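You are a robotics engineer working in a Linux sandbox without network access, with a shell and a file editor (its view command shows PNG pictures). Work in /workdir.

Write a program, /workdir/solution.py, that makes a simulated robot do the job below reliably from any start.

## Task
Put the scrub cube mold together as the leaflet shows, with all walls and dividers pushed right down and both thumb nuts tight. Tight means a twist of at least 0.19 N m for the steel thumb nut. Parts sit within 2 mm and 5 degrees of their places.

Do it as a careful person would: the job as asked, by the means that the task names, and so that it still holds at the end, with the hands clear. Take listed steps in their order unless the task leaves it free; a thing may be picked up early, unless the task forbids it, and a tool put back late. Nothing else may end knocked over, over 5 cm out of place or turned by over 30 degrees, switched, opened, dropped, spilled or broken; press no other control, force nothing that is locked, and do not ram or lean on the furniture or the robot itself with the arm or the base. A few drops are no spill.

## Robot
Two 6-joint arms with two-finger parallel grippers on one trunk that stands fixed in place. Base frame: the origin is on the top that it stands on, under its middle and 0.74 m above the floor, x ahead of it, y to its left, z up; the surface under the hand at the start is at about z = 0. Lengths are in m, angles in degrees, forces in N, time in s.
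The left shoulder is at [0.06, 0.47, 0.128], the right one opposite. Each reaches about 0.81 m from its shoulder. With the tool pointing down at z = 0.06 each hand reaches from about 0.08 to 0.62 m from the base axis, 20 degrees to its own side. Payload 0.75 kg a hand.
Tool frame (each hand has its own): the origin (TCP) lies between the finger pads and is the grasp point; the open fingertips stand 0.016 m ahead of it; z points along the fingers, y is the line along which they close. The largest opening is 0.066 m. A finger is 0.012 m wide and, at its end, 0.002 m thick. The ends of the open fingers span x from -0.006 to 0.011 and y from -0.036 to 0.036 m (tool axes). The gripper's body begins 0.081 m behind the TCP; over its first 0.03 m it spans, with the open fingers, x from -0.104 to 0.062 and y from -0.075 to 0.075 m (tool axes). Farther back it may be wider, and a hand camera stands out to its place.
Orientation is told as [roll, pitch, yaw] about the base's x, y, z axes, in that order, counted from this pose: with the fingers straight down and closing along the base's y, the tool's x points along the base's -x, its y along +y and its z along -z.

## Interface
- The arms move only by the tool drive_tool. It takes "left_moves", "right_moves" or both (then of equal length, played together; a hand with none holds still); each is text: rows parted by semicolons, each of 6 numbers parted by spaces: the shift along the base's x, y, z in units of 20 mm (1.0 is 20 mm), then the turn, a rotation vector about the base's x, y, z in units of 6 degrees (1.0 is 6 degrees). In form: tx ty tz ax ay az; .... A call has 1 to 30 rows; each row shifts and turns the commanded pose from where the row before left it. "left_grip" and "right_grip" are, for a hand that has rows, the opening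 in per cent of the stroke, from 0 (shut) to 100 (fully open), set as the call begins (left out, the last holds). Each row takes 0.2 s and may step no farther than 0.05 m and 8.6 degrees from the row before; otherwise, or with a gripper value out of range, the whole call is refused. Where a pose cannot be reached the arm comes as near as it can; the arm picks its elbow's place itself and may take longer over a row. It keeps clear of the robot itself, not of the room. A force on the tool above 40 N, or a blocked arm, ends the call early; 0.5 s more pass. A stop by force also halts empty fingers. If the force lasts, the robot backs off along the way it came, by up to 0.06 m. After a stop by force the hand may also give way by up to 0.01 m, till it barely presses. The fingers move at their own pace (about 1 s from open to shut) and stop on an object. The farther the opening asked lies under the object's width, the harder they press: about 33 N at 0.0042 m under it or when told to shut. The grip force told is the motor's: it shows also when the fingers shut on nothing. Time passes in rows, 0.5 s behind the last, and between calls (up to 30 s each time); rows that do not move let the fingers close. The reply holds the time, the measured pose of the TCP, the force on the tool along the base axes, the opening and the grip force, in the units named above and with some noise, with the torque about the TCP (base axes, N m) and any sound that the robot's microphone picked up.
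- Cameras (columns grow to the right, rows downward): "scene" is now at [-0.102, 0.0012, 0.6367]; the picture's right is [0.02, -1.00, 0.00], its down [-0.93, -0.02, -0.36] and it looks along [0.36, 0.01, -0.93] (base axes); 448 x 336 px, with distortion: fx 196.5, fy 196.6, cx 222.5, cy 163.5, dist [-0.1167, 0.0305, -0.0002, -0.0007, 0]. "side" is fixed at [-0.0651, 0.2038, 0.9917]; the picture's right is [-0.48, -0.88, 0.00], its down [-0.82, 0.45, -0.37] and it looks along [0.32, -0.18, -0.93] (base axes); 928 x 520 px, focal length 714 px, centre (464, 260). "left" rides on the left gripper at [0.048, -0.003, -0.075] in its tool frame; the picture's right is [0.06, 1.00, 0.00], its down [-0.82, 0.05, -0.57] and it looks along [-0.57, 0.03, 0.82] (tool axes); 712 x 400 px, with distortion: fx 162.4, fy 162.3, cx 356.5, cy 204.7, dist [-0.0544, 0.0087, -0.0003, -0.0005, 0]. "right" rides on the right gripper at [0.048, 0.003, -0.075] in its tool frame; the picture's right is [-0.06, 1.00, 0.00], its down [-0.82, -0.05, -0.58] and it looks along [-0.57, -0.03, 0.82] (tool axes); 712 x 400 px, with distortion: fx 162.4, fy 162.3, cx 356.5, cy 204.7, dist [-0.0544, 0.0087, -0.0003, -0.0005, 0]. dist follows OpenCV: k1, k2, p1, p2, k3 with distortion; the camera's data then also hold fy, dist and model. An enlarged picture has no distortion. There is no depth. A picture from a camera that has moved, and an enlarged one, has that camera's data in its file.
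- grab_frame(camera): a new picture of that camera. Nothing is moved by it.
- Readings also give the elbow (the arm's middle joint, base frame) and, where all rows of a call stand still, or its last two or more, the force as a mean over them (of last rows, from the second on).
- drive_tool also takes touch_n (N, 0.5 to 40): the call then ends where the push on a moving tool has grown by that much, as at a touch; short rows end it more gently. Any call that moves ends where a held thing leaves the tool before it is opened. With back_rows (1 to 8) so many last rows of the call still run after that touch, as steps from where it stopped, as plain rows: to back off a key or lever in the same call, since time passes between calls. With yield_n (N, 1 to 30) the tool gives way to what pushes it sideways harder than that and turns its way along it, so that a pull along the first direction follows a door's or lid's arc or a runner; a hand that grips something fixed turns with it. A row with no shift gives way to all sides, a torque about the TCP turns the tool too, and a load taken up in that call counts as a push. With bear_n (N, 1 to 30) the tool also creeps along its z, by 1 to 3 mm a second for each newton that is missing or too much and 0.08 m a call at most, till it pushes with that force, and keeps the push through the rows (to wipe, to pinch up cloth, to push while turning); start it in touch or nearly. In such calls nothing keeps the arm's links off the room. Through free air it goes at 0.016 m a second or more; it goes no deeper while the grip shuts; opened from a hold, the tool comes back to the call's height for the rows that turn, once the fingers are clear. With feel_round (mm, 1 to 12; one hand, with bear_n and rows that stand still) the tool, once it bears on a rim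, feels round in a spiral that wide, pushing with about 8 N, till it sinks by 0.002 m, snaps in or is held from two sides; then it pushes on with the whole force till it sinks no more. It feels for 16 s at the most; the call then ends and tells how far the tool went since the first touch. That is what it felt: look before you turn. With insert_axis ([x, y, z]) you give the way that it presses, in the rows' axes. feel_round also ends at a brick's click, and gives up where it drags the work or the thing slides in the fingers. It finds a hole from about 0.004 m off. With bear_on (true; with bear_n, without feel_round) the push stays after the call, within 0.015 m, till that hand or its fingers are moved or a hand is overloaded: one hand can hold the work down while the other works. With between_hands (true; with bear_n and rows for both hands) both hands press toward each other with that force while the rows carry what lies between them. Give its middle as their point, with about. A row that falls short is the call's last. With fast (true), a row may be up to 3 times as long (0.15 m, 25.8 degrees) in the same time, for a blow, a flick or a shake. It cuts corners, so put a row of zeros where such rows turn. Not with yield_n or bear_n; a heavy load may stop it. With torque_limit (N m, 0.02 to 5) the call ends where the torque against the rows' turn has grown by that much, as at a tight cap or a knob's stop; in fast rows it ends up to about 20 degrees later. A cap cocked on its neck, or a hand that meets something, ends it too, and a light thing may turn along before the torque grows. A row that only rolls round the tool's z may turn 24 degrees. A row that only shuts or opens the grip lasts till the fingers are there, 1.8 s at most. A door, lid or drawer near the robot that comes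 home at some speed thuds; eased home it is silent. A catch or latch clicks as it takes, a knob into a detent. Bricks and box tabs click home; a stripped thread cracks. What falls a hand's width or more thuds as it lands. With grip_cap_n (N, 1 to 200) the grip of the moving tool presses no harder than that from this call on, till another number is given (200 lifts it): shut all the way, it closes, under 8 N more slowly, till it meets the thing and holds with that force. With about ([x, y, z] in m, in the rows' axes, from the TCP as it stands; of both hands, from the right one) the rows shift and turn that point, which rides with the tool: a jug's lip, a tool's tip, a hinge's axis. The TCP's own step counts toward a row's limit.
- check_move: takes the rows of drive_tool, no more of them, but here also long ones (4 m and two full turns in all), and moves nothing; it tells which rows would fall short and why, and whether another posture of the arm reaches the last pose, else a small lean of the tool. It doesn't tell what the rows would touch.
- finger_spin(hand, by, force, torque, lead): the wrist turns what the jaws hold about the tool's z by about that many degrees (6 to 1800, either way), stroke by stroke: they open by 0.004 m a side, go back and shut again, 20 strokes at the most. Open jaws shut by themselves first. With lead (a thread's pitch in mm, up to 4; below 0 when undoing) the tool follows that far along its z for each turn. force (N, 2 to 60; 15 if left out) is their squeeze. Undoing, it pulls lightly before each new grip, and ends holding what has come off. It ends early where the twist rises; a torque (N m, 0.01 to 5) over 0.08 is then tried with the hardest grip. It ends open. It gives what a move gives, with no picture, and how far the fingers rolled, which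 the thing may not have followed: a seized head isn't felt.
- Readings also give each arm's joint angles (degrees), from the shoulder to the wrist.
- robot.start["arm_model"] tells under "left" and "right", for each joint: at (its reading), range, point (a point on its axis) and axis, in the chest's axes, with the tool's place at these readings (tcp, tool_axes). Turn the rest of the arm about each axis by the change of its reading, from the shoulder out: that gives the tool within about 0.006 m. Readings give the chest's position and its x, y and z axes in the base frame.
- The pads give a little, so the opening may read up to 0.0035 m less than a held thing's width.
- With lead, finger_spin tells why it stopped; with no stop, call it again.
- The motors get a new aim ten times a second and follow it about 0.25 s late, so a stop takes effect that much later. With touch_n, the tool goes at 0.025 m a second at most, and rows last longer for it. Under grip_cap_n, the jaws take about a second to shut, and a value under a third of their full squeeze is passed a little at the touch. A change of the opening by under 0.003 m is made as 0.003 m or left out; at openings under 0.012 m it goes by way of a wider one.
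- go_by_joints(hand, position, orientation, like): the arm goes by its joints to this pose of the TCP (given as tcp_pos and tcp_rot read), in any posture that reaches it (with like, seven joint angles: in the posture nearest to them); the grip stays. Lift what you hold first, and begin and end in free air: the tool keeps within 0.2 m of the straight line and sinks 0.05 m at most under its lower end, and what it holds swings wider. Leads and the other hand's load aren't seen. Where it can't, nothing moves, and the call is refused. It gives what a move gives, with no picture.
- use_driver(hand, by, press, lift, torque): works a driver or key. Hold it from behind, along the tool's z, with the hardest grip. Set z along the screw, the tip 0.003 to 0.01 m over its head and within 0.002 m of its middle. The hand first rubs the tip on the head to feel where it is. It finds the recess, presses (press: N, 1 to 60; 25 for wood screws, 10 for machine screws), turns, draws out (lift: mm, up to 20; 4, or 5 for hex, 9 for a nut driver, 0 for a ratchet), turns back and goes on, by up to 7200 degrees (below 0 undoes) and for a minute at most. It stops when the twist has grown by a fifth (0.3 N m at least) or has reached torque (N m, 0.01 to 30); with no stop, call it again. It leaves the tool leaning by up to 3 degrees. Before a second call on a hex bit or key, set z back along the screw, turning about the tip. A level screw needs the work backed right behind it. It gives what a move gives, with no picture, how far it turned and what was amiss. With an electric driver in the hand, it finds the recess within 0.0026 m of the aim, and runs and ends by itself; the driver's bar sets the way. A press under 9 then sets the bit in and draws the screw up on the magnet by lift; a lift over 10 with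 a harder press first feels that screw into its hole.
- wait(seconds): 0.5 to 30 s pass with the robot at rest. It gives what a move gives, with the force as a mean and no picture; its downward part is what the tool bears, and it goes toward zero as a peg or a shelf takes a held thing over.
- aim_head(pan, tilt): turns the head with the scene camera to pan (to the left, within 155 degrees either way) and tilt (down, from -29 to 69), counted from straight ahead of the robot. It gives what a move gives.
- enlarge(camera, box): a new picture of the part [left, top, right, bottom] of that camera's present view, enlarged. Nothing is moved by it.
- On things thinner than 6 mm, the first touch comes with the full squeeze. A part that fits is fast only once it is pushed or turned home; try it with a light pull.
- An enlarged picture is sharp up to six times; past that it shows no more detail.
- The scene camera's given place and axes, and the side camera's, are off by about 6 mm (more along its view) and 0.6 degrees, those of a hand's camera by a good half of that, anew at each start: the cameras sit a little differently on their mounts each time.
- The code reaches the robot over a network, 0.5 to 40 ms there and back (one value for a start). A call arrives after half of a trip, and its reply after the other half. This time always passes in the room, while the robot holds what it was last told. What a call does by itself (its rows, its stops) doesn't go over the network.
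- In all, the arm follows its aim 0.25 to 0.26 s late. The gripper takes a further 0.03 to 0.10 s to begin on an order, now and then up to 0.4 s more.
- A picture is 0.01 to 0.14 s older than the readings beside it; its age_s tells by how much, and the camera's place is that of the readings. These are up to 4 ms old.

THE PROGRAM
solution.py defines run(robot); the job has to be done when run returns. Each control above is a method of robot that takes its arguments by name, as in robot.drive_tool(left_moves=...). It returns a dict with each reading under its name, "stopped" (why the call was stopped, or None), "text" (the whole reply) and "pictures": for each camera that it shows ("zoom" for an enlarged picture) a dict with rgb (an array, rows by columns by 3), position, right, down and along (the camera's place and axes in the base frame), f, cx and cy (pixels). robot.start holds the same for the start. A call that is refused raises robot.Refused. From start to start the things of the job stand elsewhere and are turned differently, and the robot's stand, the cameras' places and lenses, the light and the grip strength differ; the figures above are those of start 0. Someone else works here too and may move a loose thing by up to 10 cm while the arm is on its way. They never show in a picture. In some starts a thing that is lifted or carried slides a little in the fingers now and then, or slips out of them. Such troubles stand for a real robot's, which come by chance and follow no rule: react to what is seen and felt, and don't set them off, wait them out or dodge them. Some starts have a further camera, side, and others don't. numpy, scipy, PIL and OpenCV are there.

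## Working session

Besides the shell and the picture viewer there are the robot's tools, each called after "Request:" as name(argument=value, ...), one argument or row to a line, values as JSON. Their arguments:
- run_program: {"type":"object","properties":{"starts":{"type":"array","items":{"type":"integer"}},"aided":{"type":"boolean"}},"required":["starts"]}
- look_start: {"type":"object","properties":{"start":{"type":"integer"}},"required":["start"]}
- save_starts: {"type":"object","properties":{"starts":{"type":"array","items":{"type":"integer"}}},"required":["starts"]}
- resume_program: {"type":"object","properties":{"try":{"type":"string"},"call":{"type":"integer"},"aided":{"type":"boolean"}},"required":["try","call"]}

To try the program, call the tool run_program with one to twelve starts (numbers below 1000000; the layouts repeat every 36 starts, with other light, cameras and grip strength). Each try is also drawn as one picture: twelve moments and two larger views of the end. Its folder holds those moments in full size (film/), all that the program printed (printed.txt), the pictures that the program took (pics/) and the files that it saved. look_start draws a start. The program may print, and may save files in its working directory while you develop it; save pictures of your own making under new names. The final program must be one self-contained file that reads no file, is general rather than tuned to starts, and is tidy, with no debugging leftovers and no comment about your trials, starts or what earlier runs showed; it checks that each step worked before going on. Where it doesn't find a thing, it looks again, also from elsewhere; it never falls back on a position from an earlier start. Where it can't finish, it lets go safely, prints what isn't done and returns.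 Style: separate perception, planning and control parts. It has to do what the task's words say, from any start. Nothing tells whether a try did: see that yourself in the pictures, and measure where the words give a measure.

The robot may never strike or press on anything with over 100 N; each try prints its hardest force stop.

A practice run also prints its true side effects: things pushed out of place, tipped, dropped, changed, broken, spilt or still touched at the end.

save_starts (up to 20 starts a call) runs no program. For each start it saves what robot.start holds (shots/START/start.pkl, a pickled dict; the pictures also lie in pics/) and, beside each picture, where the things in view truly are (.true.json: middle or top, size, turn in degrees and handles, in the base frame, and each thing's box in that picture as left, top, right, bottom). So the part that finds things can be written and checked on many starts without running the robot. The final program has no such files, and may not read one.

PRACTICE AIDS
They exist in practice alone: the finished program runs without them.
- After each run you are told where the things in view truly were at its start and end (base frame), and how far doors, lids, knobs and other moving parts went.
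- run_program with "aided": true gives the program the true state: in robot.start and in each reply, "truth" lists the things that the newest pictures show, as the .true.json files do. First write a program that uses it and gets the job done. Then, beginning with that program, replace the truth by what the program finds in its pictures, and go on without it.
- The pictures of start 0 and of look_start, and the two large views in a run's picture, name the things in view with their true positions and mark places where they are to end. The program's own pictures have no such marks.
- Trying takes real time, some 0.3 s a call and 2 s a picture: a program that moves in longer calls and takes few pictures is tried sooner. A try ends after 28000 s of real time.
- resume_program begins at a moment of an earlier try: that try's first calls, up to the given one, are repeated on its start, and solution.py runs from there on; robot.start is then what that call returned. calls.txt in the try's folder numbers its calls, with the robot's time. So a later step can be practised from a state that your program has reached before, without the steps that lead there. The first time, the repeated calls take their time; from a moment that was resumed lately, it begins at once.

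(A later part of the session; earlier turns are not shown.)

```bash
cd /workdir && cat src/30_edges.py src/42_sight.py
```

```text
# ======================================================================
# Perception: matching the edges of known shapes in pictures
# ======================================================================

class View:
    """An enlarged (pinhole) picture and the pose of its camera."""

    def __init__(self, picture, at=None):
        self.image = cv2.GaussianBlur(np.asarray(picture["rgb"], np.float32), (0, 0), 0.7)
        self.f, self.centre = picture["f"], np.array([picture["cx"], picture["cy"]])
        self.pose = camera_pose(picture) if at is None else at
        self.size = np.array(self.image.shape[1::-1])

    def project(self, points):
        local = apply(inverse(self.pose), points)
        depth = np.maximum(local[..., 2], 1e-3)
        return local[..., :2] / depth[..., None] * self.f + self.centre, depth

    def rays(self, pixels):
        flat = (np.asarray(pixels, float) - self.centre) / self.f
        return np.concatenate([flat, np.ones_like(flat[..., :1])], -1) @ self.pose[:3, :3].T

    def on_level(self, pixels, z):
        rays, origin = self.rays(pixels), self.pose[:3, 3]
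        return origin + rays * ((z - origin[2]) / rays[..., 2:])

    def shows(self, pixels, margin=3):
        return np.all((pixels >= margin) & (pixels <= self.size - 1 - margin), axis=-1)

    def colours(self, pixels):
        """Colours at a two-dimensional array of pixels."""
        return cv2.remap(self.image, pixels.astype(np.float32), None, cv2.INTER_LINEAR,
                         borderMode=cv2.BORDER_REPLICATE)


def camera_pose(picture):
    axes = np.array([picture["right"], picture["down"], picture["along"]], float).T
    return pose(picture["position"], turn(turn_vector(axes)))


def enlarged(robot, camera, lens, points, most=5.0):
    """A new view through the lens, enlarged to take in points given in the camera's frame."""
    size = np.array(np.shape(lens["rgb"])[1::-1])
    flat = np.clip(points[:, :2] / np.maximum(points[:, 2:], 1e-3), -1.6, 1.6)
    k1, k2 = lens.get("dist", (0, 0))[:2]
    squared = (flat ** 2).sum(1, keepdims=True)
    pixels = np.clip(flat * (1 + k1 * squared + k2 * squared ** 2) * lens["f"] + [lens["cx"], lens["cy"]], 0, size)
    half = size / 2 * np.clip(np.max((np.ptp(pixels, axis=0) + 12) / size), 1 / most, 0.8)
    centre = np.clip((pixels.min(0) + pixels.max(0)) / 2, half, size - half)
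    box = [round(float(edge), 2) for edge in (*(centre - half), *(centre + half))]
    return View(robot.enlarge(camera=camera, box=box)["pictures"]["zoom"])


def hidden(eye, points, body, margin):
    """Which points the body, grown by margin, hides from the eye."""
    to_body = inverse(body.pose)
    eye = apply(to_body, eye)
    rays = apply(to_body, points) - eye
    result = np.zeros(len(points), bool)
    for solid in body.shape.solids:
        rate = rays @ solid[:, :3].T
        rate[np.abs(rate) < 1e-12] = 1e-12
        crossing = (margin - solid[:, 3] - solid[:, :3] @ eye) / rate
        enter = np.where(rate < 0, crossing, 0).max(1)
        leave = np.where(rate > 0, crossing, 1).min(1)
        result |= enter < leave
    return result


def edges_facing(body, eye):
    """Ends, outward direction (zero on a crease) and paint of the edges turned to the eye."""
    shape, eye = body.shape, apply(inverse(body.pose), eye)
    a, b, first, second = shape.edges.transpose(1, 0, 2)
    sight = unit(eye - (a + b) / 2)
    facing_first, facing_second = (sight * first).sum(1), (sight * second).sum(1)
    outward = np.where((facing_first * facing_second < 0)[:, None], first + second, 0)
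    paints = np.array([PAINT_NAMES.index(paint) for paint in shape.paints])
    holes = paints == PAINT_NAMES.index("hole")
    outward[holes] = np.cross(unit(b - a), second)[holes]
    edges = [np.c_[a, b, outward, paints][np.maximum(facing_first * ~holes, facing_second) > 0.05]]
    for centre, radius, low, high, paint in shape.rods:
        toward = (eye - centre) * [1, 1, 0]
        for side in (1, -1) if norm(toward) > 1.5 * radius else ():
            out = turn(Z * side * np.arccos(radius / norm(toward))) @ unit(toward)
            foot = centre + out * radius
            edges.append([np.r_[foot + Z * low, foot + Z * high, out, PAINT_NAMES.index(paint)]])
    a, b, outward, paints = np.split(np.concatenate(edges), [3, 6, 9], axis=1)
    return apply(body.pose, a), apply(body.pose, b), outward @ body.pose[:3, :3].T, paints[:, 0].astype(int)


class Probes:
    """Points on the edges that a view should show, each with the edges found across it."""
    CHOICES = 5

    def __init__(self, view, bodies, others, reach):
        self.view = view
        self.place(bodies, others)
        if len(self.points):
            self.search(int(reach))
        else:
            self.offsets = self.weights = np.zeros((0, self.CHOICES))

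    def along_edges(self, body, owner):
        a, b, outward, paints = edges_facing(body, self.view.pose[:3, 3])
        fractions = np.linspace(0, 1, 33)
        pixels, depth = self.view.project(a[:, None] + fractions[:, None] * (b - a)[:, None])
        inside = self.view.shows(pixels, -60) & (depth > 0.02)
        lengths = np.linalg.norm(np.diff(pixels, axis=1), axis=2) * (inside[:, 1:] & inside[:, :-1])
        total = lengths.sum(1)
        rounded = np.isin(paints, [PAINT_NAMES.index("hole"), PAINT_NAMES.index("steel")])
        counts = np.where(rounded, total > 1, np.round(0.85 * np.sqrt(total)) * (total > 4)).astype(int)
        edge = np.repeat(np.arange(len(a)), counts)
        rank = np.arange(len(edge)) - (counts.cumsum() - counts)[edge]
        way = (total.cumsum() - total)[edge] + (rank + 0.5) * total[edge] / counts[edge]
        share = np.interp(way, np.r_[0, lengths.cumsum()], np.arange(lengths.size + 1) / 32) - edge
        points = a[edge] + share[:, None] * (b - a)[edge]
        return np.c_[points, unit(b - a)[edge], outward[edge], paints[edge], np.full(len(edge), owner)]

    def place(self, bodies, others):
        view = self.view
        rows = np.concatenate([self.along_edges(body, owner) for owner, body in enumerate(bodies)])
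        rows = rows[view.shows(view.project(rows[:, :3])[0], 4)]
        for body in list(others) + list(bodies):
            rows = rows[~hidden(view.pose[:3, 3], rows[:, :3], body, MM if body in others else -0.05 * MM)]
        self.points = rows[:, :3]
        self.paints, self.owners = rows[:, 9].astype(int), rows[:, 10].astype(int)
        self.pixels, depth = view.project(self.points)
        along = unit(view.project(self.points + rows[:, 3:6] * 1e-4)[0] - self.pixels)
        self.normals = along[:, ::-1] * [1, -1]
        slant = -((self.pixels - self.view.centre) * self.normals).sum(1) / view.f
        self.rates = np.c_[self.normals, slant] @ view.pose[:3, :3].T * (view.f / depth)[:, None]
        outward = (self.rates * rows[:, 6:9]).sum(1)
        self.on_outline = outward != 0
        self.normals[outward < 0] *= -1
        self.rates[outward < 0] *= -1

    def search(self, reach):
        steps = np.arange(-reach - 4, reach + 5)
        line = self.pixels[:, None] + steps[:, None] * self.normals[:, None]
        along = (self.normals[:, ::-1] * [1, -1])[:, None]
        colour = sum(self.view.colours(line + along * k) for k in (-2, -0.7, 0.7, 2)) / 4
        change = np.zeros(colour.shape[:2])
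        change[:, 1:-1] = np.linalg.norm(colour[:, 2:] - colour[:, :-2], axis=2)
        before, at, after = change[:, 3:-5], change[:, 4:-4], change[:, 5:-3]
        peak = (at > before) & (at >= after) & self.view.shows(line[:, 4:-4], 2)
        offsets = steps[4:-4] + 0.5 * (before - after) / np.minimum(before - 2 * at + after, -1e-6)
        sharp = at - 0.7 * np.minimum(change[:, 1:-7], change[:, 7:-1])
        strength = np.maximum(sharp, 0) / (colour[:, 4:-4].mean(2) + 60)
        weights = peak * strength ** 2 / (strength ** 2 + 0.06 ** 2)
        best = np.argsort(-weights, axis=1)[:, :2 * self.CHOICES]
        row = np.arange(len(best))[:, None]
        weights = weights[row, best] * self.paint_match(colour[row, best + 2], colour[row, best + 6])
        offsets = np.where(weights > 0, offsets[row, best], 0)
        best = np.argsort(-weights, axis=1)[:, :self.CHOICES]
        self.offsets, self.weights = offsets[row, best], weights[row, best]

    def paint_match(self, inner, outer):
        inner, outer = likeness(inner, self.paints[:, None]), likeness(outer, self.paints[:, None])
        match = np.where(self.on_outline[:, None], inner * (1 - 0.4 * outer), 0.8 * np.maximum(inner, outer))
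        return 0.1 + 0.9 * match

    def jacobian(self, pivot):
        return np.c_[self.rates, np.cross(self.points - pivot, self.rates)]


class Freedom:
    """A rigid motion about pivot, likely within root, that some views and bodies may share."""

    def __init__(self, members, pivot, root):
        self.members, self.pivot, self.root = list(members), np.array(pivot), root


class Match:
    """One guess of how views and bodies have moved, and how well the pictures bear it out.
    The state holds six numbers for each freedom, then one for how far outlines seem swollen."""

    def __init__(self, views, bodies, others, freedoms, state, reach):
        self.bodies, self.freedoms, self.state = bodies, freedoms, state
        self.moved = {thing: copy.copy(thing) for thing in views + bodies + others}
        steps = [freedom.root @ part for freedom, part in zip(freedoms, state[:-1].reshape(-1, 6))]
        for freedom, step in zip(freedoms, steps):
            for member in freedom.members:
                self.moved[member].pose = motion(step, freedom.pivot) @ self.moved[member].pose
        shown, hiding = ([self.moved[body] for body in group] for group in (bodies, others))
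        self.probes = [Probes(self.moved[view], shown, hiding, reach) for view in views]
        self.rates = np.block([[self.rate(view, probes, freedom, step) for freedom, step in zip(freedoms, steps)]
                               + [0.4 * probes.on_outline[:, None]] for view, probes in zip(views, self.probes)])
        self.offsets = np.concatenate([p.offsets for p in self.probes]) - self.rates[:, -1:] * state[-1]
        self.weights = np.concatenate([p.weights for p in self.probes])
        self.owners = np.concatenate([p.owners for p in self.probes])
        self.count = len(self.owners)
        self.agreement = self.nearness(state[None], 1.2)[0].max(1)
        self.support = self.support_of(*bodies)
        self.score = self.agreement.sum() - 0.15 * self.count - 0.5 * state @ state

    def rate(self, view, probes, freedom, step):
        sense = np.array([(body in freedom.members) - (view in freedom.members) for body in self.bodies])
        return probes.jacobian(freedom.pivot + step[:3]) @ freedom.root * sense[probes.owners, None]

    def nearness(self, states, blur):
        misses = self.offsets - ((states - self.state) @ self.rates.T)[..., None]
        return self.weights * np.exp(-0.5 * np.minimum((misses / blur) ** 2, 40))

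    def scores(self, states, blur):
        return self.nearness(states, blur).max(2).sum(1) - 0.5 * (states ** 2).sum(1)

    def improved(self, states, blurs):
        """Expectation maximisation of several states at once, on the edges found here."""
        for blur in blurs:
            shares = self.nearness(states, blur)
            shares /= shares.sum(2, keepdims=True) + 0.25
            trust, pull = shares.sum(2), (shares * self.offsets).sum(2)
            noise = max(blur, 1.4) ** 2
            normal = (self.rates.T * trust[:, None]) @ self.rates / noise + np.eye(len(self.state))
            right = pull @ self.rates / noise - self.state
            states = self.state + np.linalg.solve(normal, right[..., None])[..., 0]
        return states

    def promising(self, reach, count):
        """The few best distinct states within reach, from a broad search."""
        blur = max(1.5, reach / 8)
        states = np.random.default_rng(0).normal(size=(int(50 * reach), len(self.state))) * 1.15
        states[0] = states[:, -1] = 0
        scores = np.concatenate([self.scores(chunk, blur) for chunk in np.array_split(states, 16)])
        states = self.improved(states[np.argsort(-scores)[:24]], np.geomspace(blur, 1.2, 7))
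        scores = self.scores(states, 1.3)
        chosen = []
        for index in np.argsort(-scores):
            apart = all(np.percentile(np.abs(self.rates @ (states[index] - s)), 90) > 2 for s in chosen)
            if apart and (not chosen or scores[index] > 0.7 * scores.max()):
                chosen.append(states[index])
        return chosen[:count]

    def support_of(self, *bodies):
        """The share of these bodies' edges in view that the pictures confirm."""
        mine = np.isin(self.owners, [self.bodies.index(body) for body in bodies])
        return float(np.minimum(self.agreement[mine] / 0.35, 1).sum() / max(mine.sum(), 12))

    def covariance(self, freedom):
        information = (self.rates.T * np.minimum(2 * self.agreement, 1)) @ self.rates + np.eye(len(self.state))
        first = 6 * self.freedoms.index(freedom)
        return freedom.root @ np.linalg.inv(information)[first:first + 6, first:first + 6] @ freedom.root.T

    def adopt(self):
        for thing, moved in self.moved.items():
            thing.pose = moved.pose


def match_edges(views, bodies, others, freedoms, guesses=3):
    """The motions within the freedoms that lay the bodies on the pictures; others only hide."""
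    def at(state, reach):
        return Match(views, bodies, others, freedoms, state, reach)

    first = at(np.zeros(6 * len(freedoms) + 1), 5)
    if first.count < 8:
        return first
    reach = float(np.clip(2.8 * np.percentile(np.linalg.norm(first.rates, axis=1), 85), 6, 70))
    results = []
    for state in at(first.state, reach).promising(reach, guesses) if guesses else [first.state]:
        for near, blurs in ((8, (2.5, 1.8, 1.3, 1.0)), (5, (1.2, 0.9, 0.7, 0.7))):
            state = at(state, near).improved(state[None], blurs)[0]
        results.append(at(state, 5))
    return max(results, key=lambda result: result.score)


# ======================================================================
# Perception: close looks with the hands' cameras
# ======================================================================

CONFIRMED = 0.68      # the share of its edges by which a thing counts as seen


class Kit:
    """What is known of the base, the board and the parts."""

    def __init__(self, base, board, parts):
        self.base, self.board, self.loose = base, board, parts
        self.placed = {}      # part: its place on the base

    def mold(self):
        return [self.base, *self.placed]

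    def bodies(self, but=()):
        return [body for body in self.mold() + self.loose if body not in but]

    def settle(self, part):
        """Takes a part that seems to stand nearly level on the board or the table to do just that."""
        foot = part.centre[2] - part.shape.size[2] / 2
        for level in (self.board.centre[2], self.board.centre[2] - BOARD.size[2]):
            if part.pose[2, 2] > np.cos(3 * DEG) and abs(foot - level) < 2.5 * MM:
                set_level([part], level + part.shape.size[2] / 2, part.centre)


def on_surface(bodies, shift_mm, turn_deg, tilt_deg=0.0):
    """The freedom to slide together on a level surface."""
    return Freedom(bodies, bodies[0].centre, spread([shift_mm, shift_mm, 0], [tilt_deg, tilt_deg, turn_deg]))


def set_level(bodies, height, pivot):
    """Tips and lifts the bodies together till the first stands upright with its centre at the height."""
    tip = motion(np.r_[0, 0, 0, np.cross(bodies[0].pose[:3, 2], Z)], pivot)
    tip[2, 3] += height - apply(tip, bodies[0].centre)[2]
    for body in bodies:
        body.pose = tip @ body.pose


def wide_view(arm):
    return arm.picture(apply(arm.hand, [(0.085, 0, 0.04), (-0.1, 0, 0)]))


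def measure_fingers(arm):
    """Corrects the camera's place on the hand by where it sees the fingertips."""
    shape = finger_shape(arm.opening)
    view = arm.picture(apply(arm.hand, shape.edges[:, 0]), 3)
    fingers = Body(shape, arm.hand)
    loose = Freedom([fingers], fingers.centre, spread([2.5, 2.5, 4], 0.3, view.pose[:3, :3]))
    match = match_edges([view], [fingers], [], [loose])
    if match.support > CONFIRMED:
        arm.mount = inverse(match.moved[fingers].pose) @ view.pose
    return match.support > CONFIRMED


def measure_hand(arm, kit):
    """Tells the arm's calibration where the hand is against the base and the board."""
    view, hand = wide_view(arm), arm.body()
    hand_loose = Freedom([view, hand], hand.centre, arm.calibration.doubt(arm.joints))
    match = match_edges([view], [kit.base, kit.board], kit.loose + [hand],
                        [hand_loose, on_surface([kit.board], 0.3, 0.05)])
    if match.support > CONFIRMED:
        match.adopt()
        arm.calibration.learn(arm.joints, hand.pose, match.covariance(hand_loose))
    return match.support > CONFIRMED


def first_confirmed(matches, good=0.8):
    """Adopts the first good match, or else the best one if it is confirmed."""
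    best = None
    for match in matches:
        if best is None or match.support > best.support + 0.02:
            best = match
        if best.support > good:
            break
    if best.support > CONFIRMED:
        best.adopt()
    return best.support > CONFIRMED


def squared(hold):
    """The hold nearest to this one in which the part lies flat between the pads."""
    across = hold[:3, np.argmax(np.abs(hold[1, :3]))]
    hold = motion(np.r_[0, 0, 0, np.cross(across * np.sign(across[1]), Y)], PAD) @ hold
    return shifted(hold, -Y * hold[1, 3])


def measure_hold(arm, view):
    """Measures how the part sits in the fingers; it may have slid or swivelled."""
    hand, part = arm.body(), arm.part
    pad, axes = apply(hand.pose, PAD), hand.pose[:3, :3]

    def fit(slide_mm, swivel_deg=0):
        part.pose = motion(np.r_[0, 0, 0, axes[:, 1] * swivel_deg * DEG], pad) @ hand.pose @ arm.steady_hold
        root = spread([slide_mm, 0.5, slide_mm], [0.7, 1.3 * slide_mm, 0.6], axes)
        return match_edges([view], [part], [hand], [Freedom([part], pad, root)])

    best = fit(0.7)
    for swivel in (0, 12, -12, 26, -26):
        if best.support < (0.82 if swivel else 0.96):
            slid = fit(3.5, swivel)
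            best = slid if slid.support > best.support + 0.04 else best
    if best.support > CONFIRMED:
        arm.hold = inverse(hand.pose) @ best.moved[part].pose
        change = step_between(arm.steady_hold, squared(arm.hold))
        if norm(change[:3]) > 1.2 * MM or norm(change[3:]) > 1.2 * DEG:
            arm.steady_hold = squared(arm.hold)
    arm.load()
    return best.support > CONFIRMED


def measure_mold(arm, kit, view):
    """Measures the mold, with all that sits in it, against the hand."""
    hand, mold = arm.body(), kit.mold()
    others = kit.loose + [hand]
    set_level(mold, kit.board.centre[2], hand.centre)
    return first_confirmed(
        match_edges([view], mold, others, [Freedom(mold, hand.centre, spread([shift, shift, 0.9], [0.3, 0.3, angle]))])
        for shift, angle in ((1, 0.4), (4, 3)))


def measure_play(arm, kit, view):
    """Measures where each placed part sits within its play."""
    for part, place in kit.placed.items():
        part.pose = kit.base.pose @ place
    mold = kit.mold()
    freedoms = [on_surface([part], 0.35, 0.12, 0.1) for part in kit.placed]
    freedoms.append(Freedom(mold, arm.hand[:3, 3], spread(0.5, 0.2)))
    match = match_edges([view], mold, kit.loose + [arm.body()], freedoms, guesses=0)
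    match.adopt()
    return match


def measure_part(arm, kit, part, shift_mm, turn_deg, view=None):
    """Measures one part against the hand; shift_mm and turn_deg are its doubts along its own axes."""
    margin = 2.5 * np.max(shift_mm) * MM
    view = view or arm.picture(np.concatenate([part.corners() + side * margin for side in (X, -X, Y, -Y)]), 4)
    others = kit.bodies(but=[part]) + [arm.body()]
    root = spread(shift_mm, turn_deg, part.pose[:3, :3])
    return first_confirmed(match_edges([view], [part], others, [Freedom([part], part.centre, scale * root)])
                           for scale in (1, 2))
```

```bash
cd /workdir && cat src/45_plan.py src/50_arm.py
```

```text
# ======================================================================
# Planning: the leaflet's steps, and how each part is taken
# ======================================================================

class Step:
    """A step of the leaflet, in mm: the part's places on the base, the heights above them
    at which it can catch on something, and where it is pinched."""

    def __init__(self, shape, places, height, ledges, grip_at, grip_depth):
        self.shape, self.ledges = shape, np.array(ledges) * MM
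        self.entry = self.ledges[0]
        self.places = [flat_pose(x * MM, y * MM, height * MM, yaw * DEG) for x, y, yaw in places]
        self.grip_points, self.grip_depth = [X * x * MM + Z * shape.size[2] / 2 for x in grip_at], grip_depth * MM
        self.in_grooves = shape not in (LONG_WALL, NUT)

    def grip(self, point, yaw, lean=0.0):
        """The pose of a hand whose fingers pass the part's top at the point."""
        pinch = NUT_IN_HAND if self.shape is NUT else PAD
        return downward(point, yaw) @ pose(rotation=turn(Y * lean)) @ pose(Z * self.grip_depth - pinch)


STEPS = [
    Step(LONG_WALL, [(0, 63, 0), (0, -63, 180)], 35.5, (52.5, 40, 4, 0), [17.5], 16),
    Step(SHORT_WALL, [(74.5, 0, -90), (-74.5, 0, 90)], 37.5, (36, 0), [0], 16),
    Step(NUT, [(17.5, 66, 0), (-17.5, -66, 0)], 63.5, (12.5, 5.5), [0], 6),
    Step(LONG_DIVIDER, [(0, 17.5, 0), (0, -17.5, 0)], 41.5, (36, 0), [-13, 13], 15),
    Step(SHORT_DIVIDER, [(35, 0, 90), (0, 0, 90), (-35, 0, 90)], 41.5, (36, 22, 0), [0], 15),
]
HAND_OUTLINE = np.array([(-125, 22, -110), (-125, -22, -110), (-102, 22, -83), (-102, -22, -83), (62, 0, -75),
                         *itertools.product((-30, 30), (-77, 77), [-76])]) * MM
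FULL_REACH = 0.597
NUT_IN_HAND = np.array([1.0, 0, 13.5]) * MM      # on the pads, and close to the wrist's axis


def same_looks(shape):
    """The turns about its upright axis that leave a part as it was."""
    count = {NUT: 12, LONG_DIVIDER: 2, SHORT_DIVIDER: 2}.get(shape, 1)
    return [flat_pose(0, 0, 0, 2 * np.pi * k / count) for k in range(count)]


def grips(step):
    """Poses of the hand in the part's frame, each with its cost. Leaning the hand lengthens its reach."""
    if step.shape is NUT:
        return [(step.grip(step.grip_points[0], yaw * DEG), 0) for yaw in range(0, 360, 15)]
    return [(step.grip(point, yaw, lean * DEG), (lean / (14 if lean > 0 else 10)) ** 2)
            for point in step.grip_points for yaw in (0, np.pi) for lean in range(-35, 31, 5)]


def posture_cost(arm, kit, hand):
    """How awkward a pose of the hand is: arm stretched, joints near their ends, hand near the leaflet."""
    stretch = arm.stretch(hand)
    if stretch > FULL_REACH:
        return np.inf
    joints = arm.joints_for(hand)
    room = np.minimum(joints - arm.chain.limits[:, 0], arm.chain.limits[:, 1] - joints).min()
    if room < 4 * DEG or norm(step_between(arm.calibration.hand(joints), hand)) > 1e-3:
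        return np.inf
    outline = apply(inverse(kit.board.pose) @ hand, HAND_OUTLINE)
    beyond_board = (outline[:, 1] - BOARD.size[1] / 2 - 0.4 * outline[:, 2]).max()
    return (max(stretch - 0.555, 0) / 0.018) ** 2 + (10 * DEG / room) ** 2 + (max(beyond_board, 0) / 0.005) ** 2


class Move:
    """Which arm takes which part, how, and to which place."""

    def __init__(self, step, part, place, arm=None, grip=None, seat=None, cost=np.inf):
        self.step, self.part, self.place = step, part, place
        self.arm, self.grip, self.seat, self.cost = arm, grip, seat, cost


def best_move(arms, kit, step, part, place):
    best = Move(step, part, place)
    for arm, (grip, cost) in itertools.product(arms, sorted(grips(step), key=lambda option: option[1])):
        if cost < best.cost:
            cost += posture_cost(arm, kit, shifted(part.pose @ grip, Z * 0.012))
        for spin in same_looks(step.shape):
            if cost < best.cost:
                seat = step.places[place] @ spin
                total = cost + posture_cost(arm, kit, shifted(kit.base.pose @ seat @ grip, Z * (step.entry + 0.016)))
                if total < best.cost:
                    best = Move(step, part, place, arm, grip, seat, total)
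    return best


def next_move(arms, kit, step, free_places):
    """The first move of the easiest way to share out the step's loose parts."""
    parts = [part for part in kit.loose if part.shape is step.shape]
    moves = [[best_move(arms, kit, step, part, place) for place in free_places] for part in parts]
    shares = ([moves[i][j] for i, j in zip(range(len(parts)), order)]
              for order in itertools.permutations(range(len(free_places))))
    share = min(shares, key=lambda chosen: sum(min(move.cost, 1e3) for move in chosen))
    return min(share, key=lambda move: move.cost)


def seat_of(move, kit):
    """Where the part belongs now: parts in grooves follow the walls that take their ends."""
    seat = kit.base.pose @ move.seat
    if not move.step.in_grooves:
        return seat
    half, shifts = move.part.shape.size[0] / 2, []
    walls = [part for part in kit.placed if part.shape in (LONG_WALL, SHORT_WALL)]
    for end in apply(seat, [-X * half, X * half]):
        in_wall = {wall: apply(inverse(kit.base.pose @ kit.placed[wall]), end) for wall in walls
                   if abs(wall.pose[:3, 0] @ seat[:3, 0]) < 0.5}
        wall = min(in_wall, key=lambda candidate: abs(in_wall[candidate][1]))
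        shifts.append((apply(wall.pose, in_wall[wall]) - end) @ seat[:3, :3])
    return seat @ flat_pose(*np.mean(shifts, axis=0)[:2], 0, (shifts[1][1] - shifts[0][1]) / (2 * half))


# ======================================================================
# Control: the arms
# ======================================================================

class Chain:
    """An arm's six joints as the robot's own model gives them."""
    USED = [0, 1, 3, 4, 5, 6]

    def __init__(self, model, chest):
        self.zero = np.radians(model["at"])[self.USED]
        self.limits = np.radians(model["range"])[self.USED]
        self.points = np.array(model["point"])[self.USED] + chest
        self.axes = unit(np.array(model["axis"])[self.USED])
        self.tool = pose(np.add(model["tcp"], chest), turn(turn_vector(np.transpose(model["tool_axes"]))))

    def forward(self, joints):
        """The tool's pose and its rate of change with each joint."""
        frame, points, axes = np.eye(4), [], []
        for point, axis, angle in zip(self.points, self.axes, joints - self.zero):
            points.append(apply(frame, point))
            axes.append(frame[:3, :3] @ axis)
            frame = frame @ motion(np.r_[0, 0, 0, axis * angle], point)
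        tool = frame @ self.tool
        return tool, np.c_[np.cross(axes, tool[:3, 3] - points), axes].T

    def solve(self, goal, joints):
        for _ in range(60):
            tool, rates = self.forward(joints)
            change = np.linalg.solve(rates.T @ rates + 1e-6 * np.eye(6), rates.T @ step_between(tool, goal))
            joints = joints + change * min(1, 0.5 / max(norm(change), 1e-9))
            if norm(change) < 1e-6:
                break
        return wrap(joints)


def lead(joints, change):
    """How far the motors' aims must lead: the joints sag under the arm's weight and rub against a change."""
    upper_arm, forearm = np.sin(joints[1]), np.sin(joints[1] + joints[2])
    sag = np.array([0, 0.8 * upper_arm + 0.77 * forearm, 0.46 * forearm, 0, 0, 0])
    friction = np.array([0.16, 0.39, 0.29, 0.18, 0.24, 0.22]) + 0.32 * np.abs(sag)
    return (friction * np.tanh(change / (0.05 * DEG)) - sag) * DEG


class Calibration:
    """Where the hand truly is for given joint readings, learnt from what its camera sees."""
    JOINTS = np.array([1.5, 1.2, 1.2, 3, 2.5, 3]) * DEG
    WRIST, STAND = spread(0.8, 0.4), spread([7, 7, 3], [0.3, 0.3, 0.8])
    UNEXPLAINED = spread(0.4, 0.12)

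    def __init__(self, chain):
        self.chain, self.state, self.sightings = chain, np.zeros(18), []
        self.covariance = np.eye(18)

    def frames(self):
        wrist = stepped(np.eye(4), self.WRIST @ self.state[6:12])
        return motion(self.STAND @ self.state[12:], self.chain.tool[:3, 3]), wrist

    def model(self, joints):
        stand, wrist = self.frames()
        tool, rates = self.chain.forward(joints + self.JOINTS * self.state[:6])
        lever = np.eye(6)
        lever[:3, 3:] = np.cross(np.eye(3), tool[:3, 3] - self.chain.tool[:3, 3]).T
        turned = np.kron(np.eye(2), tool[:3, :3])
        return stand @ tool @ wrist, np.c_[rates * self.JOINTS, turned @ self.WRIST, lever @ self.STAND]

    def hand(self, joints):
        return self.model(joints)[0]

    def tool_for(self, hand):
        stand, wrist = self.frames()
        return inverse(stand) @ hand @ inverse(wrist)

    def joints_for(self, hand, near):
        return wrap(self.chain.solve(self.tool_for(hand), near) - self.JOINTS * self.state[:6])

    def doubt(self, joints):
        rates = self.model(joints)[1]
        return np.linalg.cholesky(rates @ self.covariance @ rates.T + 6 * self.UNEXPLAINED ** 2)

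    def learn(self, joints, hand, covariance):
        whiten = np.linalg.inv(np.linalg.cholesky(4 * covariance + self.UNEXPLAINED ** 2))
        self.sightings.append((joints, hand, whiten))
        for _ in range(2):
            normal, right = np.eye(18), -self.state
            for at, seen, weight in self.sightings:
                expected, rates = self.model(at)
                miss, rates = weight @ step_between(expected, seen), weight @ rates
                trust = 1 / (1 + miss @ miss / 40) if len(self.sightings) > 4 else 1
                normal, right = normal + trust * rates.T @ rates, right + trust * rates.T @ miss
            self.covariance = np.linalg.inv(normal)
            self.state = self.state + self.covariance @ right


class Arm:
    """One arm. Its poses are those of the fingers in the room, not the motors' readings."""
    STROKE = 0.066
    ROW_UNITS = np.r_[[0.02] * 3, [6 * DEG] * 3]

    def __init__(self, robot, side):
        self.robot, self.side = robot, side
        self.chain = Chain(robot.start["arm_model"][side], robot.start["chest position"])
        self.calibration = Calibration(self.chain)
        self.take_readings(robot.start)
        self.lens = robot.start["pictures"].get(side) or robot.grab_frame(camera=side)["pictures"][side]
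        self.told_mount = self.mount = inverse(self.reading) @ camera_pose(self.lens)
        self.command = self.reading
        self.part = None
        self.hold = self.steady_hold = None      # the part's pose in the hand: as last seen, and since it last slid

    def take_readings(self, reply):
        angles = Rotation.from_euler("xyz", reply[self.side + "_tcp_rot"], degrees=True).as_matrix()
        self.joints = np.radians(reply[self.side + "_joint angles"])[Chain.USED]
        self.set_reading(pose(reply[self.side + "_tcp_pos"], angles @ DOWNWARD))
        self.opening = reply[self.side + "_width"]
        self.force = np.array(reply[self.side + "_ft_force"])
        self.torque = np.array(reply[self.side + "_ft_torque"])

    def set_reading(self, reading):
        self.reading, self.joints = reading, self.chain.solve(reading, self.joints)

    def call(self, control, **arguments):
        reply = getattr(self.robot, control)(**arguments)
        self.take_readings(reply)
        return reply

    @property
    def hand(self):
        return self.calibration.hand(self.joints)

    def body(self):
        return Body(hand_shape(self.opening), self.hand)

    def load(self):
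        self.part.pose = self.hand @ self.hold
        return self.part

    def wrist_from_shoulder(self, hand):
        return apply(hand @ inverse(self.chain.tool), self.chain.points[4]) - self.chain.points[1]

    def stretch(self, hand):
        return norm(self.wrist_from_shoulder(self.calibration.tool_for(hand)))

    def within_reach(self, hand):
        """The pose, drawn toward the shoulder as far as the arm's length asks."""
        wrist = self.wrist_from_shoulder(self.calibration.tool_for(hand))
        excess = norm(wrist[:2]) - np.sqrt(FULL_REACH ** 2 - wrist[2] ** 2)
        return shifted(hand, -unit(wrist * [1, 1, 0]) * max(excess, 0))

    def joints_for(self, hand):
        """The joint readings for a pose, in the posture that the arm had at the start."""
        swing = wrap(heading(self.wrist_from_shoulder(hand)) - heading(self.wrist_from_shoulder(self.chain.tool)))
        near = self.chain.zero + np.eye(6)[0] * swing * self.chain.axes[0, 2]
        tool, rates = self.chain.forward(near)
        left_over = tool[:3, :3].T @ hand[:3, :3]
        roll = np.arctan2(left_over[1, 0] - left_over[0, 1], left_over[0, 0] + left_over[1, 1])
        near[5] += roll * rates[3:, 5] @ tool[:3, 2]
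        return self.calibration.joints_for(hand, near)

    def picture(self, points, most=5.0):
        view = enlarged(self.robot, self.side, self.lens, apply(inverse(self.hand @ self.mount), points), most)
        self.set_reading(view.pose @ inverse(self.told_mount))
        view.pose = self.hand @ self.mount
        return view

    def drive(self, rows, opening=None, **options):
        """Plays the rows; returns why they were stopped, or None."""
        if opening is not None:
            options[self.side + "_grip"] = float(np.clip(100 * opening / self.STROKE, 0, 100))
        for chunk in np.array_split(np.array(rows, float), -(-len(rows) // 30)):
            text = "; ".join(" ".join(f"{number:.5f}" for number in row / self.ROW_UNITS) for row in chunk)
            stopped = self.call("drive_tool", **{self.side + "_moves": text}, **options)["stopped"]
            if stopped:
                self.command = self.reading
                return stopped
            for row in chunk:
                self.command = stepped(self.command, row)
        return None

    def follow(self, path, **options):
        """Takes the joints through the path, a row for each of its points."""
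        changes = np.diff([self.joints, *path], axis=0)
        aims = [self.command] + [self.chain.forward(at + lead(at, change))[0] for at, change in zip(path, changes)]
        rows = []
        for row in map(step_between, aims, aims[1:]):
            count = int(max(norm(row[:3]) / 0.049, norm(row[3:]) / (8.5 * DEG))) + 1
            rows += [row / count] * count
        return self.drive(rows, **options)

    def straight_path(self, start, end, pace):
        """Joints that take the hand along a straight line, turning the way round that the wrist allows."""
        a, b = (self.chain.forward(joints)[0] for joints in (start, end))
        turns = [self.chain.forward(joints)[0] for joints in np.linspace(start, end, 5)]
        angle = sum(norm(step[3:]) for step in map(step_between, turns, turns[1:]))
        count = int(max(norm(b[:3, 3] - a[:3, 3]) / pace, angle / (7 * DEG))) + 1
        return [self.chain.solve(pose(position, self.chain.forward(joints)[0][:3, :3]), joints) for position, joints
                in zip(np.linspace(a[:3, 3], b[:3, 3], count + 1)[1:], np.linspace(start, end, count + 1)[1:])]

    def go(self, *goals, pace=0.025, **options):
        """Goes through the goals in straight lines, by pace a row."""
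        stops = [self.joints] + [self.joints_for(self.within_reach(goal)) for goal in goals]
        return self.follow([joints for start, end in zip(stops, stops[1:])
                            for joints in self.straight_path(start, end, pace)], **options)

    def miss(self, goal):
        return step_between(self.hand, goal)

    def swing_to(self, goal):
        """A long way through free air with an empty hand."""
        joints = self.joints_for(self.within_reach(goal))
        aim = self.chain.forward(joints + lead(joints, joints - self.joints))[0]
        angles = Rotation.from_matrix(aim[:3, :3] @ DOWNWARD).as_euler("xyz", degrees=True)
        try:
            reply = self.call("go_by_joints", hand=self.side, position=aim[:3, 3].tolist(),
                              orientation=angles.tolist(), like=np.insert(np.degrees(joints), 2, 0).tolist())
        except self.robot.Refused:
            return self.go(goal)
        self.command = self.reading if reply["stopped"] else aim
        return reply["stopped"]

    def roll_wrist(self, angle, pace=23 * DEG, **options):
        """Turns the hand about its own axis; positive is the way that drives a screw home."""
        count = max(1, int(np.ceil(abs(angle) / pace)))
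        return self.drive([np.r_[0, 0, 0, self.command[:3, 2] * angle / count]] * count, **options)

    def wrist_room(self, sense):
        """How far the wrist can still roll in that sense."""
        joint_sense = sense * np.sign(self.chain.axes[5] @ self.chain.tool[:3, 2])
        return float(np.max(joint_sense * (self.chain.limits[5] - self.joints[5])))

    def rest(self, seconds=0.5):
        self.call("wait", seconds=seconds)

    def set_fingers(self, opening, **options):
        self.drive(np.zeros((1, 6)), opening, **options)
```

```bash
cd /workdir && cat src/70_skills.py dev/dbg.py dev/e11.py dev/mk.sh
```

```text
# ======================================================================
# Control: taking, lowering and tightening
# ======================================================================

TIGHT = 0.19


class Trouble(Exception):
    """A move did not work out."""


class Worker:
    """Carries out one move with one arm."""
    CLEAR = 0.09          # above the base's foot, the studs and all that is built stay under this

    def __init__(self, move, kit):
        self.move, self.kit = move, kit
        self.arm, self.part, self.step = move.arm, move.part, move.step
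        self.thickness = self.part.shape.size[1]

    def go(self, *goals, **options):
        stopped = self.arm.go(*goals, **options)
        if stopped:
            raise Trouble(stopped)

    def line_up(self, goal):
        for _ in range(3):
            self.go(goal, pace=0.005)
            miss = self.arm.miss(goal)
            if norm(miss[:2]) < 0.8 * MM and norm(miss[3:]) < 0.5 * DEG:
                return

    def rise(self):
        """Straight up till the hand and its load are above everything."""
        arm = self.arm
        lowest = (arm.load() if arm.part else arm.body()).corners()[:, 2].min()
        lift = self.kit.base.centre[2] + self.CLEAR - lowest
        if lift > 0.004:
            self.go(shifted(arm.hand, Z * lift), pace=0.02)

    def grips_part(self):
        return self.thickness - 0.0045 < self.arm.opening < self.thickness + 0.002 and self.arm.opening > 0.0004

    def take(self):
        arm, part = self.arm, self.part

        def short_of_grip(distance):
            return part.pose @ self.move.grip @ pose(-Z * distance)

        def look(shift_mm, turn_deg):
            self.kit.settle(part)
            if not measure_part(arm, self.kit, part, [shift_mm, shift_mm, 1], [1.2, 0.5, turn_deg]):
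                raise Trouble(f"the {part.shape.name} is not where it was")

        self.rise()
        above = short_of_grip(0.07)
        above[2, 3] = max(above[2, 3], self.kit.base.centre[2] + self.CLEAR + 0.02)
        arm.swing_to(above)
        arm.set_fingers(min(self.thickness + 0.02, arm.STROKE))
        look(3, 2)
        self.go(short_of_grip(0.028), pace=0.02)
        look(1.5, 1)
        for _ in range(4):
            self.go(short_of_grip(0), pace=0.012)
            look(1, 1)
            if norm(arm.miss(short_of_grip(0))[:3]) < 1.5 * MM:
                break
        arm.set_fingers(0)
        if not self.grips_part():
            raise Trouble(f"the fingers did not close on the {part.shape.name}")
        arm.part = part
        arm.hold = arm.steady_hold = squared(inverse(arm.hand) @ part.pose)
        self.go(shifted(arm.hand, Z * 0.02), pace=0.008)
        self.rise()

    def look(self):
        view = wide_view(self.arm)
        if self.arm.part and not (self.grips_part() and measure_hold(self.arm, view)):
            raise Trouble(f"the {self.part.shape.name} is not seen in the fingers")
        if not measure_mold(self.arm, self.kit, view):
            raise Trouble("the mold is not where it was")
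        return view

    def foot(self):
        """The middle of the part's underside, as a frame of the part."""
        return pose(-Z * self.part.shape.size[2] / 2)

    def offset(self):
        """How far the part's underside is from its seat, in the seat's axes."""
        seat = seat_of(self.move, self.kit) @ self.foot()
        return step_between(np.eye(4), inverse(seat) @ self.part.pose @ self.foot())

    def end_heights(self):
        offset = self.offset()
        return offset[2] + np.array([1, -1]) * offset[4] * self.part.shape.size[0] / 2

    def over_seat(self, height, attempt=0):
        """The hand's pose that holds the part at a height over its seat. Each attempt aims at another spot
        close by, and over grooves the end that the camera sees best hangs lower, to go in first."""
        half = max(self.part.shape.size[0] / 2, 0.05)
        x, y, swing = 0.4 * MM * np.sqrt(attempt) * np.sin(attempt * np.array([2.4, 2.4, 3.9]) + [np.pi / 2, 0, 0])
        entering = self.step.in_grooves and height > self.step.entry - 3.5 * MM
        dip = entering * np.sign(self.arm.hold[0, 0]) * 1.4 * MM
        foot = seat_of(self.move, self.kit) @ self.foot() @ pose((x, y, height), turn([0, dip / half, swing / half]))
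        return foot @ inverse(self.arm.hold @ self.foot())

    def carry(self):
        if not measure_hold(self.arm, wide_view(self.arm)):
            raise Trouble(f"the {self.part.shape.name} is not seen in the fingers")
        self.go(self.over_seat(self.CLEAR - self.move.seat[2, 3] + self.part.shape.size[2] / 2), pace=0.03)
        self.look()
        self.go(self.over_seat(self.step.entry + 0.008), pace=0.012)
        self.look()

    def lower(self):
        """Lets the part down. Where it catches, it is lifted a little and tried again a little firmer."""
        ledges, stalls, lowest = self.step.ledges, 0, np.inf
        for _ in range(70):
            height, ends = self.offset()[2], self.end_heights()
            if ends.max() - ledges[-1] < 1.2 * MM or (stalls > 1 and height - ledges[-1] < 1.5 * MM):
                return
            if stalls > 14:
                break
            gaps = np.subtract.outer(ends if self.step.in_grooves else [height], ledges)
            gap = 0 if stalls else gaps[gaps > -1.2 * MM].min(initial=height - ledges[-1])
            if gap > 0.009:
                self.go(self.over_seat(height - min(gap - 2 * MM, 0.011)), pace=0.004)
            else:
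                hover = self.over_seat(height - max(gap, 0) + 1.5 * MM, stalls)
                self.line_up(hover)
                self.go(shifted(hover, -Z * min(4.5 + 0.4 * stalls, 8) * MM), pace=0.003)
            self.look()
            stalls = 0 if self.offset()[2] < lowest - 1.0 * MM else stalls + 1
            lowest = lowest if stalls else self.offset()[2]
        raise Trouble(f"the {self.part.shape.name} does not go in")

    def press_home(self):
        self.go(self.over_seat(-0.007), pace=0.004)
        self.go(self.over_seat(-0.001), pace=0.01)

    def open_fingers(self):
        self.arm.follow([self.arm.joints] * 2, opening=self.thickness + 0.016)
        self.arm.part = None

    def let_go(self):
        self.open_fingers()
        self.go(self.arm.hand @ pose(-Z * 0.03), pace=0.012)

    def nut_height(self):
        """How far the nut is above its seat."""
        view = self.look()
        self.part.pose = shifted(seat_of(self.move, self.kit), Z * self.offset()[2])
        if not measure_part(self.arm, self.kit, self.part, [0.3, 0.3, 1], [1, 1, 0], view):
            raise Trouble("the thumb nut is not seen on its stud")
        return self.offset()[2]

    def regrip_nut(self, pinch, room):
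        """Takes the nut afresh at that point of the hand, with room for the wrist to turn it."""
        arm = self.arm
        self.open_fingers()
        arm.roll_wrist(min(max(arm.wrist_room(1) - room, 12 * DEG - arm.wrist_room(-1)), 0))
        self.nut_height()
        rim = apply(self.part.pose, self.step.grip_points[0] - Z * self.step.grip_depth)
        self.line_up(downward(rim, heading(-arm.hand[:3, 0])) @ pose(-pinch))
        arm.set_fingers(0)
        if not self.grips_part():
            raise Trouble("the fingers did not close on the thumb nut")

    def run_down(self):
        """Runs the nut down its stud by whole turns of the wrist, till it resists."""
        arm = self.arm
        for _ in range(14):
            self.regrip_nut(NUT_IN_HAND, 2 * np.pi)
            self.go(shifted(arm.hand, -Z * MM))
            if arm.roll_wrist(arm.wrist_room(1) - 12 * DEG, torque_limit=0.11):
                return
        raise Trouble("the thumb nut does not run down")

    def twist_tight(self):
        arm, twists = self.arm, [0]
        self.regrip_nut(PAD, 60 * DEG)
        start, pivot = arm.hand, self.part.centre
        for angle in np.arange(2.5, 30, 1.2) * DEG:
            self.go(motion(np.r_[0, 0, 0, -Z * angle], pivot) @ start)
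            twists.append(arm.torque[2])
            if np.mean(twists[-2:]) > TIGHT + 0.1:
                return True
        return np.mean(twists[-6:]) > TIGHT + 0.04

    def tighten(self):
        for _ in range(3):
            self.run_down()
            if self.twist_tight() and self.nut_height() < 1.5 * MM:
                return
        raise Trouble("the thumb nut does not get tight")

    def work(self):
        self.take()
        self.carry()
        self.lower()
        if self.part.shape is NUT:
            self.tighten()
        else:
            self.press_home()
        self.let_go()


import pickle, time
np.set_printoptions(precision=2, suppress=True, linewidth=200)
SH={'long mold wall':LONG_WALL,'short mold wall':SHORT_WALL,'long divider':LONG_DIVIDER,'short divider':SHORT_DIVIDER,'steel thumb nut':NUT,'mold base':BASE,'mold parts board':BOARD}
def fs(s): return '[%s | %s]'%(' '.join('%5.2f'%v for v in s[:3]/MM),' '.join('%5.2f'%v for v in s[3:]/DEG))
def draw(p,scale=1):
    im=np.clip(p.view.image,0,255).astype(np.uint8)
    im=cv2.resize(im,None,fx=scale,fy=scale,interpolation=cv2.INTER_CUBIC)
    ag=(p.weights*np.exp(-.5*(p.offsets/1.2)**2)).max(1) if len(p.points) else []
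    for uv,a in zip(p.pixels,ag):
        cv2.circle(im,tuple(int(round(v*16)) for v in (uv+.5)*scale-.5),18,(0,255,0) if a>.4 else (0,90,255) if a>.15 else (255,0,0),-1,cv2.LINE_AA,4)
    return im
_n=[0]
def dump(m,tag):
    for p in m.probes:
        _n[0]+=1; cv2.imwrite('m%03d_%s.jpg'%(_n[0],tag),draw(p)[...,::-1],[cv2.IMWRITE_JPEG_QUALITY,92])
    return _n[0]
class Proxy:
    def __init__(s,robot,n=0): s.__dict__.update(r=robot,n=n,start=robot.start,last=robot.start)
    def __getattr__(s,k):
        if k.startswith('__') or k=='r': raise AttributeError(k)
        f=getattr(s.r,k)
        if k=='Refused': return f
        def g(**a):
            s.n+=1; r=f(**a)
            if 'left_tcp_pos' in r: s.last=r
            for key in r:
                if 'sound' in key or 'hear' in key or 'micro' in key: print('   SOUND',s.n,key,r[key])
            if r.get('stopped'): print('   STOP',s.n,k,r['stopped'])
            return r
        return g
_G=globals()
class _Pk(pickle.Pickler):
    def persistent_id(s,o):
        if type(o) is Proxy: return 'robot'
        if isinstance(o,type) and _G.get(o.__name__) is o: return o.__name__
        if isinstance(o,Shape):
            for k,v in _G.items():
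                if v is o: return k
        if isinstance(o,Step): return 'STEPS[%d]'%STEPS.index(o)
def checkpoint(P,state,tag):
    with open('ck_%d.pkl'%P.n,'wb') as f: _Pk(f).dump(state)
    print('== checkpoint',P.n,tag,'t=%.0f'%P.last['time'])
def restore(robot,run,n):
    P=Proxy(robot,n)
    class U(pickle.Unpickler):
        def persistent_load(s,k): return P if k=='robot' else eval(k,_G)
    return P,U(open('/workdir/runs/%s/ck_%d.pkl'%(run,n),'rb')).load()
import builtins
def print(*a):
    with open('log.txt','a') as f: builtins.print(*a,file=f)
import sys
_me=match_edges; _M=[]; _last={'hold':(0,0),'mold':(0,0)}
def match_edges(*a,**k):
    m=_me(*a,**k); _M.append((m,m.bodies[0].pose)); return m
def _watch(tag):
    f=_G['measure_'+tag]
    def g(*a,**k):
        _M.clear(); ok=f(*a,**k); m=max(_M,key=lambda x:x[0].support)[0]; c=_last[tag+'n']=_last.get(tag+'n',0)+1
        d=step_between(_M[0][1],m.bodies[0].pose); big=norm(d[:3])>.002 or norm(d[3:])>1.5*DEG
        _last[tag]=(dump(m,tag) if (tag=='part' or m.support<0.85 or big or c%6==0) else 0,m.support)
        if not ok or big or m.support<0.8: print('  #%d'%_last[tag][0],tag,'' if ok else 'FAILED',fs(d),' '.join('%.2f'%x[0].support for x in _M),m.count)
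        return ok
    _G['measure_'+tag]=g
for _t in ('hold','mold','part'): _watch(_t)
def _wrap(cls,name,before=None,after=None):
    f=getattr(cls,name)
    def g(s,*a,**k):
        if before: before(s)
        r=f(s,*a,**k)
        if after: after(s,r)
        return r
    setattr(cls,name,g)
def _say(s,r):
    a=s.arm; fr=sys._getframe(2); L=fr.f_locals
    print('   ',fr.f_code.co_name[:4],L.get('stalls',' '),fs(s.offset()),'c%d'%a.robot.n,'F%.0f,%.0f,%.1f'%tuple(a.force),'#%d %.2f'%_last['hold'],'#%d %.2f'%_last['mold'])
_wrap(Worker,'look',after=_say)
_wrap(Worker,'lower',before=lambda s:(print('  hold',fs(step_between(inverse(s.move.grip),s.arm.hold)),'w',s.arm.opening,'stretch %.3f'%s.arm.stretch(s.arm.hand),np.degrees(s.arm.joints).round()),checkpoint(s.arm.robot,[STATE,s],'lower')),after=lambda s,r:print('  lowered t=%.0f'%s.arm.robot.last['time']))
_wrap(Worker,'tighten',before=lambda s:checkpoint(s.arm.robot,[STATE,s],'tighten'),after=lambda s,r:print('  TIGHT',s.arm.torque,'base',s.kit.base.centre/MM,'%.1f'%(heading(s.kit.base.pose[:3,0])/DEG)))
_wrap(Worker,'nut_height',after=lambda s,r:print('      hand',(s.arm.hand[:3,3]-s.part.centre)/MM,s.arm.hand[:2,2]/DEG,'base',s.kit.base.centre/MM,'%.1f'%(heading(s.kit.base.pose[:3,0])/DEG)))
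def aided_kit(robot):
    T=robot.start['truth']
    parts=[Body(SH[t['name']],flat_pose(*t['centre'],t['yaw']*DEG)) for t in T if t['name'] in SH and SH[t['name']] not in (BASE,BOARD)]
    B=np.mean([p.centre for p in parts if p.shape is LONG_WALL],0)-[0.094,0.232,0.02]
    return Kit(Body(BASE,flat_pose(*B,-90*DEG)),Body(BOARD,flat_pose(*(B+[.03,0,0]),-90*DEG)),parts)
_go=Arm.go; MISS=[]
def _go2(s,*g,**k):
    q=s.joints; r=_go(s,*g,**k); MISS.append((sys._getframe(2).f_code.co_name,s.side,s.part and s.part.shape.name,q,s.joints,s.joints_for(s.within_reach(g[-1])),s.miss(g[-1]),s.force,s.torque)); return r
Arm.go=_go2
def park(a):
    s=1 if a.side=='left' else -1
    if a.hand[2,3]<0.12: a.go(a.within_reach(shifted(a.hand,Z*(0.14-a.hand[2,3]))))
    a.swing_to(downward([0.28,0.5 if s>0 else -0.36,0.22],-s*10*DEG))
def calibrate(a,kit):
    B=kit.base.centre; s=1 if a.side=='left' else -1
    a.swing_to(a.within_reach(downward(B+[0,0.04*s,0.12],-90*s*DEG))); a.set_fingers(0.04)
    print('fingers',measure_fingers(a),fs(step_between(a.told_mount,a.mount)))
    for d,yaw in (([0,0.1*s,0.18],-90*s),([-0.04,0.05*s,0.13],0),([0,0.02*s,0.13],70*s),([0.02,0.05*s,0.13],-160*s)):
        a.swing_to(a.within_reach(downward(B+d,yaw*DEG))); a.set_fingers(0.04); h=copy.deepcopy(a.calibration); print(measure_hand(a,kit),fs(step_between(h.hand(a.joints),a.hand)),fs(step_between(a.command,a.reading)))
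def pics(P,kit):
    P.aim_head(pan=15,tilt=62); lens=P.grab_frame(camera='scene')['pictures']['scene']; C=inverse(camera_pose(lens))
    for x,y,z in [(0.3,0.1,1.8),(0.3,-0.12,3),(0.3,0.1,3),(0.26,0.34,3),(*kit.base.centre[:2],6),(*(kit.base.centre[:2]+[.04,-.225]),6)]+[(*p.centre[:2],6) for p in kit.loose if p.shape is SHORT_WALL]: enlarged(P,'scene',lens,apply(C,[(x,y,0.02)]),z)
def run(robot):
    try: run1(robot)
    finally: pickle.dump(MISS,open('miss.pkl','wb'))
def run1(robot):
    global STATE
    P=Proxy(robot); kit=aided_kit(robot); arms=[Arm(P,'left'),Arm(P,'right')]; STATE=[kit,arms]
    park(arms[0]); park(arms[1]); pics(P,kit); calibrate(arms[1],kit); park(arms[1]); calibrate(arms[0],kit); last=arms[0]
    for step in STEPS:
        free=list(range(len(step.places)))
        while free:
            checkpoint(P,STATE,step.shape.name)
            mv=next_move(arms,kit,step,free); print('MOVE',step.shape.name,mv.arm.side,mv.place,'cost %.1f'%mv.cost,'lean %.0f'%np.degrees(np.arcsin(mv.grip[2,0])))
            if mv.arm is not last: park(last)
            last=mv.arm; w=Worker(mv,kit)
            try:
                w.work(); free.remove(mv.place); kit.loose.remove(mv.part); kit.placed[mv.part]=mv.seat; mv.part.pose=kit.base.pose@mv.seat
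                w.go(shifted(last.hand,np.r_[kit.base.centre[:2]-last.hand[:2,3]-0.03*last.hand[:2,0],0.15-last.hand[2,3]]),opening=0.066)
                m=measure_play(last,kit,w.look()); print('  PLAY #%d'%dump(m,'play'),' '.join('%.2f'%m.support_of(p) for p in kit.placed),fs(w.offset()))
            except Trouble as e:
                print('TROUBLE',e); checkpoint(P,[STATE,w],'trouble'); wide_view(last); w.rise(); park(last); pics(P,kit); return
    park(last); pics(P,kit)
#!/bin/bash
# usage: mk.sh [dev files...]  -> solution.py
cd /workdir; cat src/[1-9]*.py > solution.py
for f in "$@"; do echo >> solution.py; cat dev/$f >> solution.py; done
python3 -m py_compile solution.py && wc -l solution.py
```

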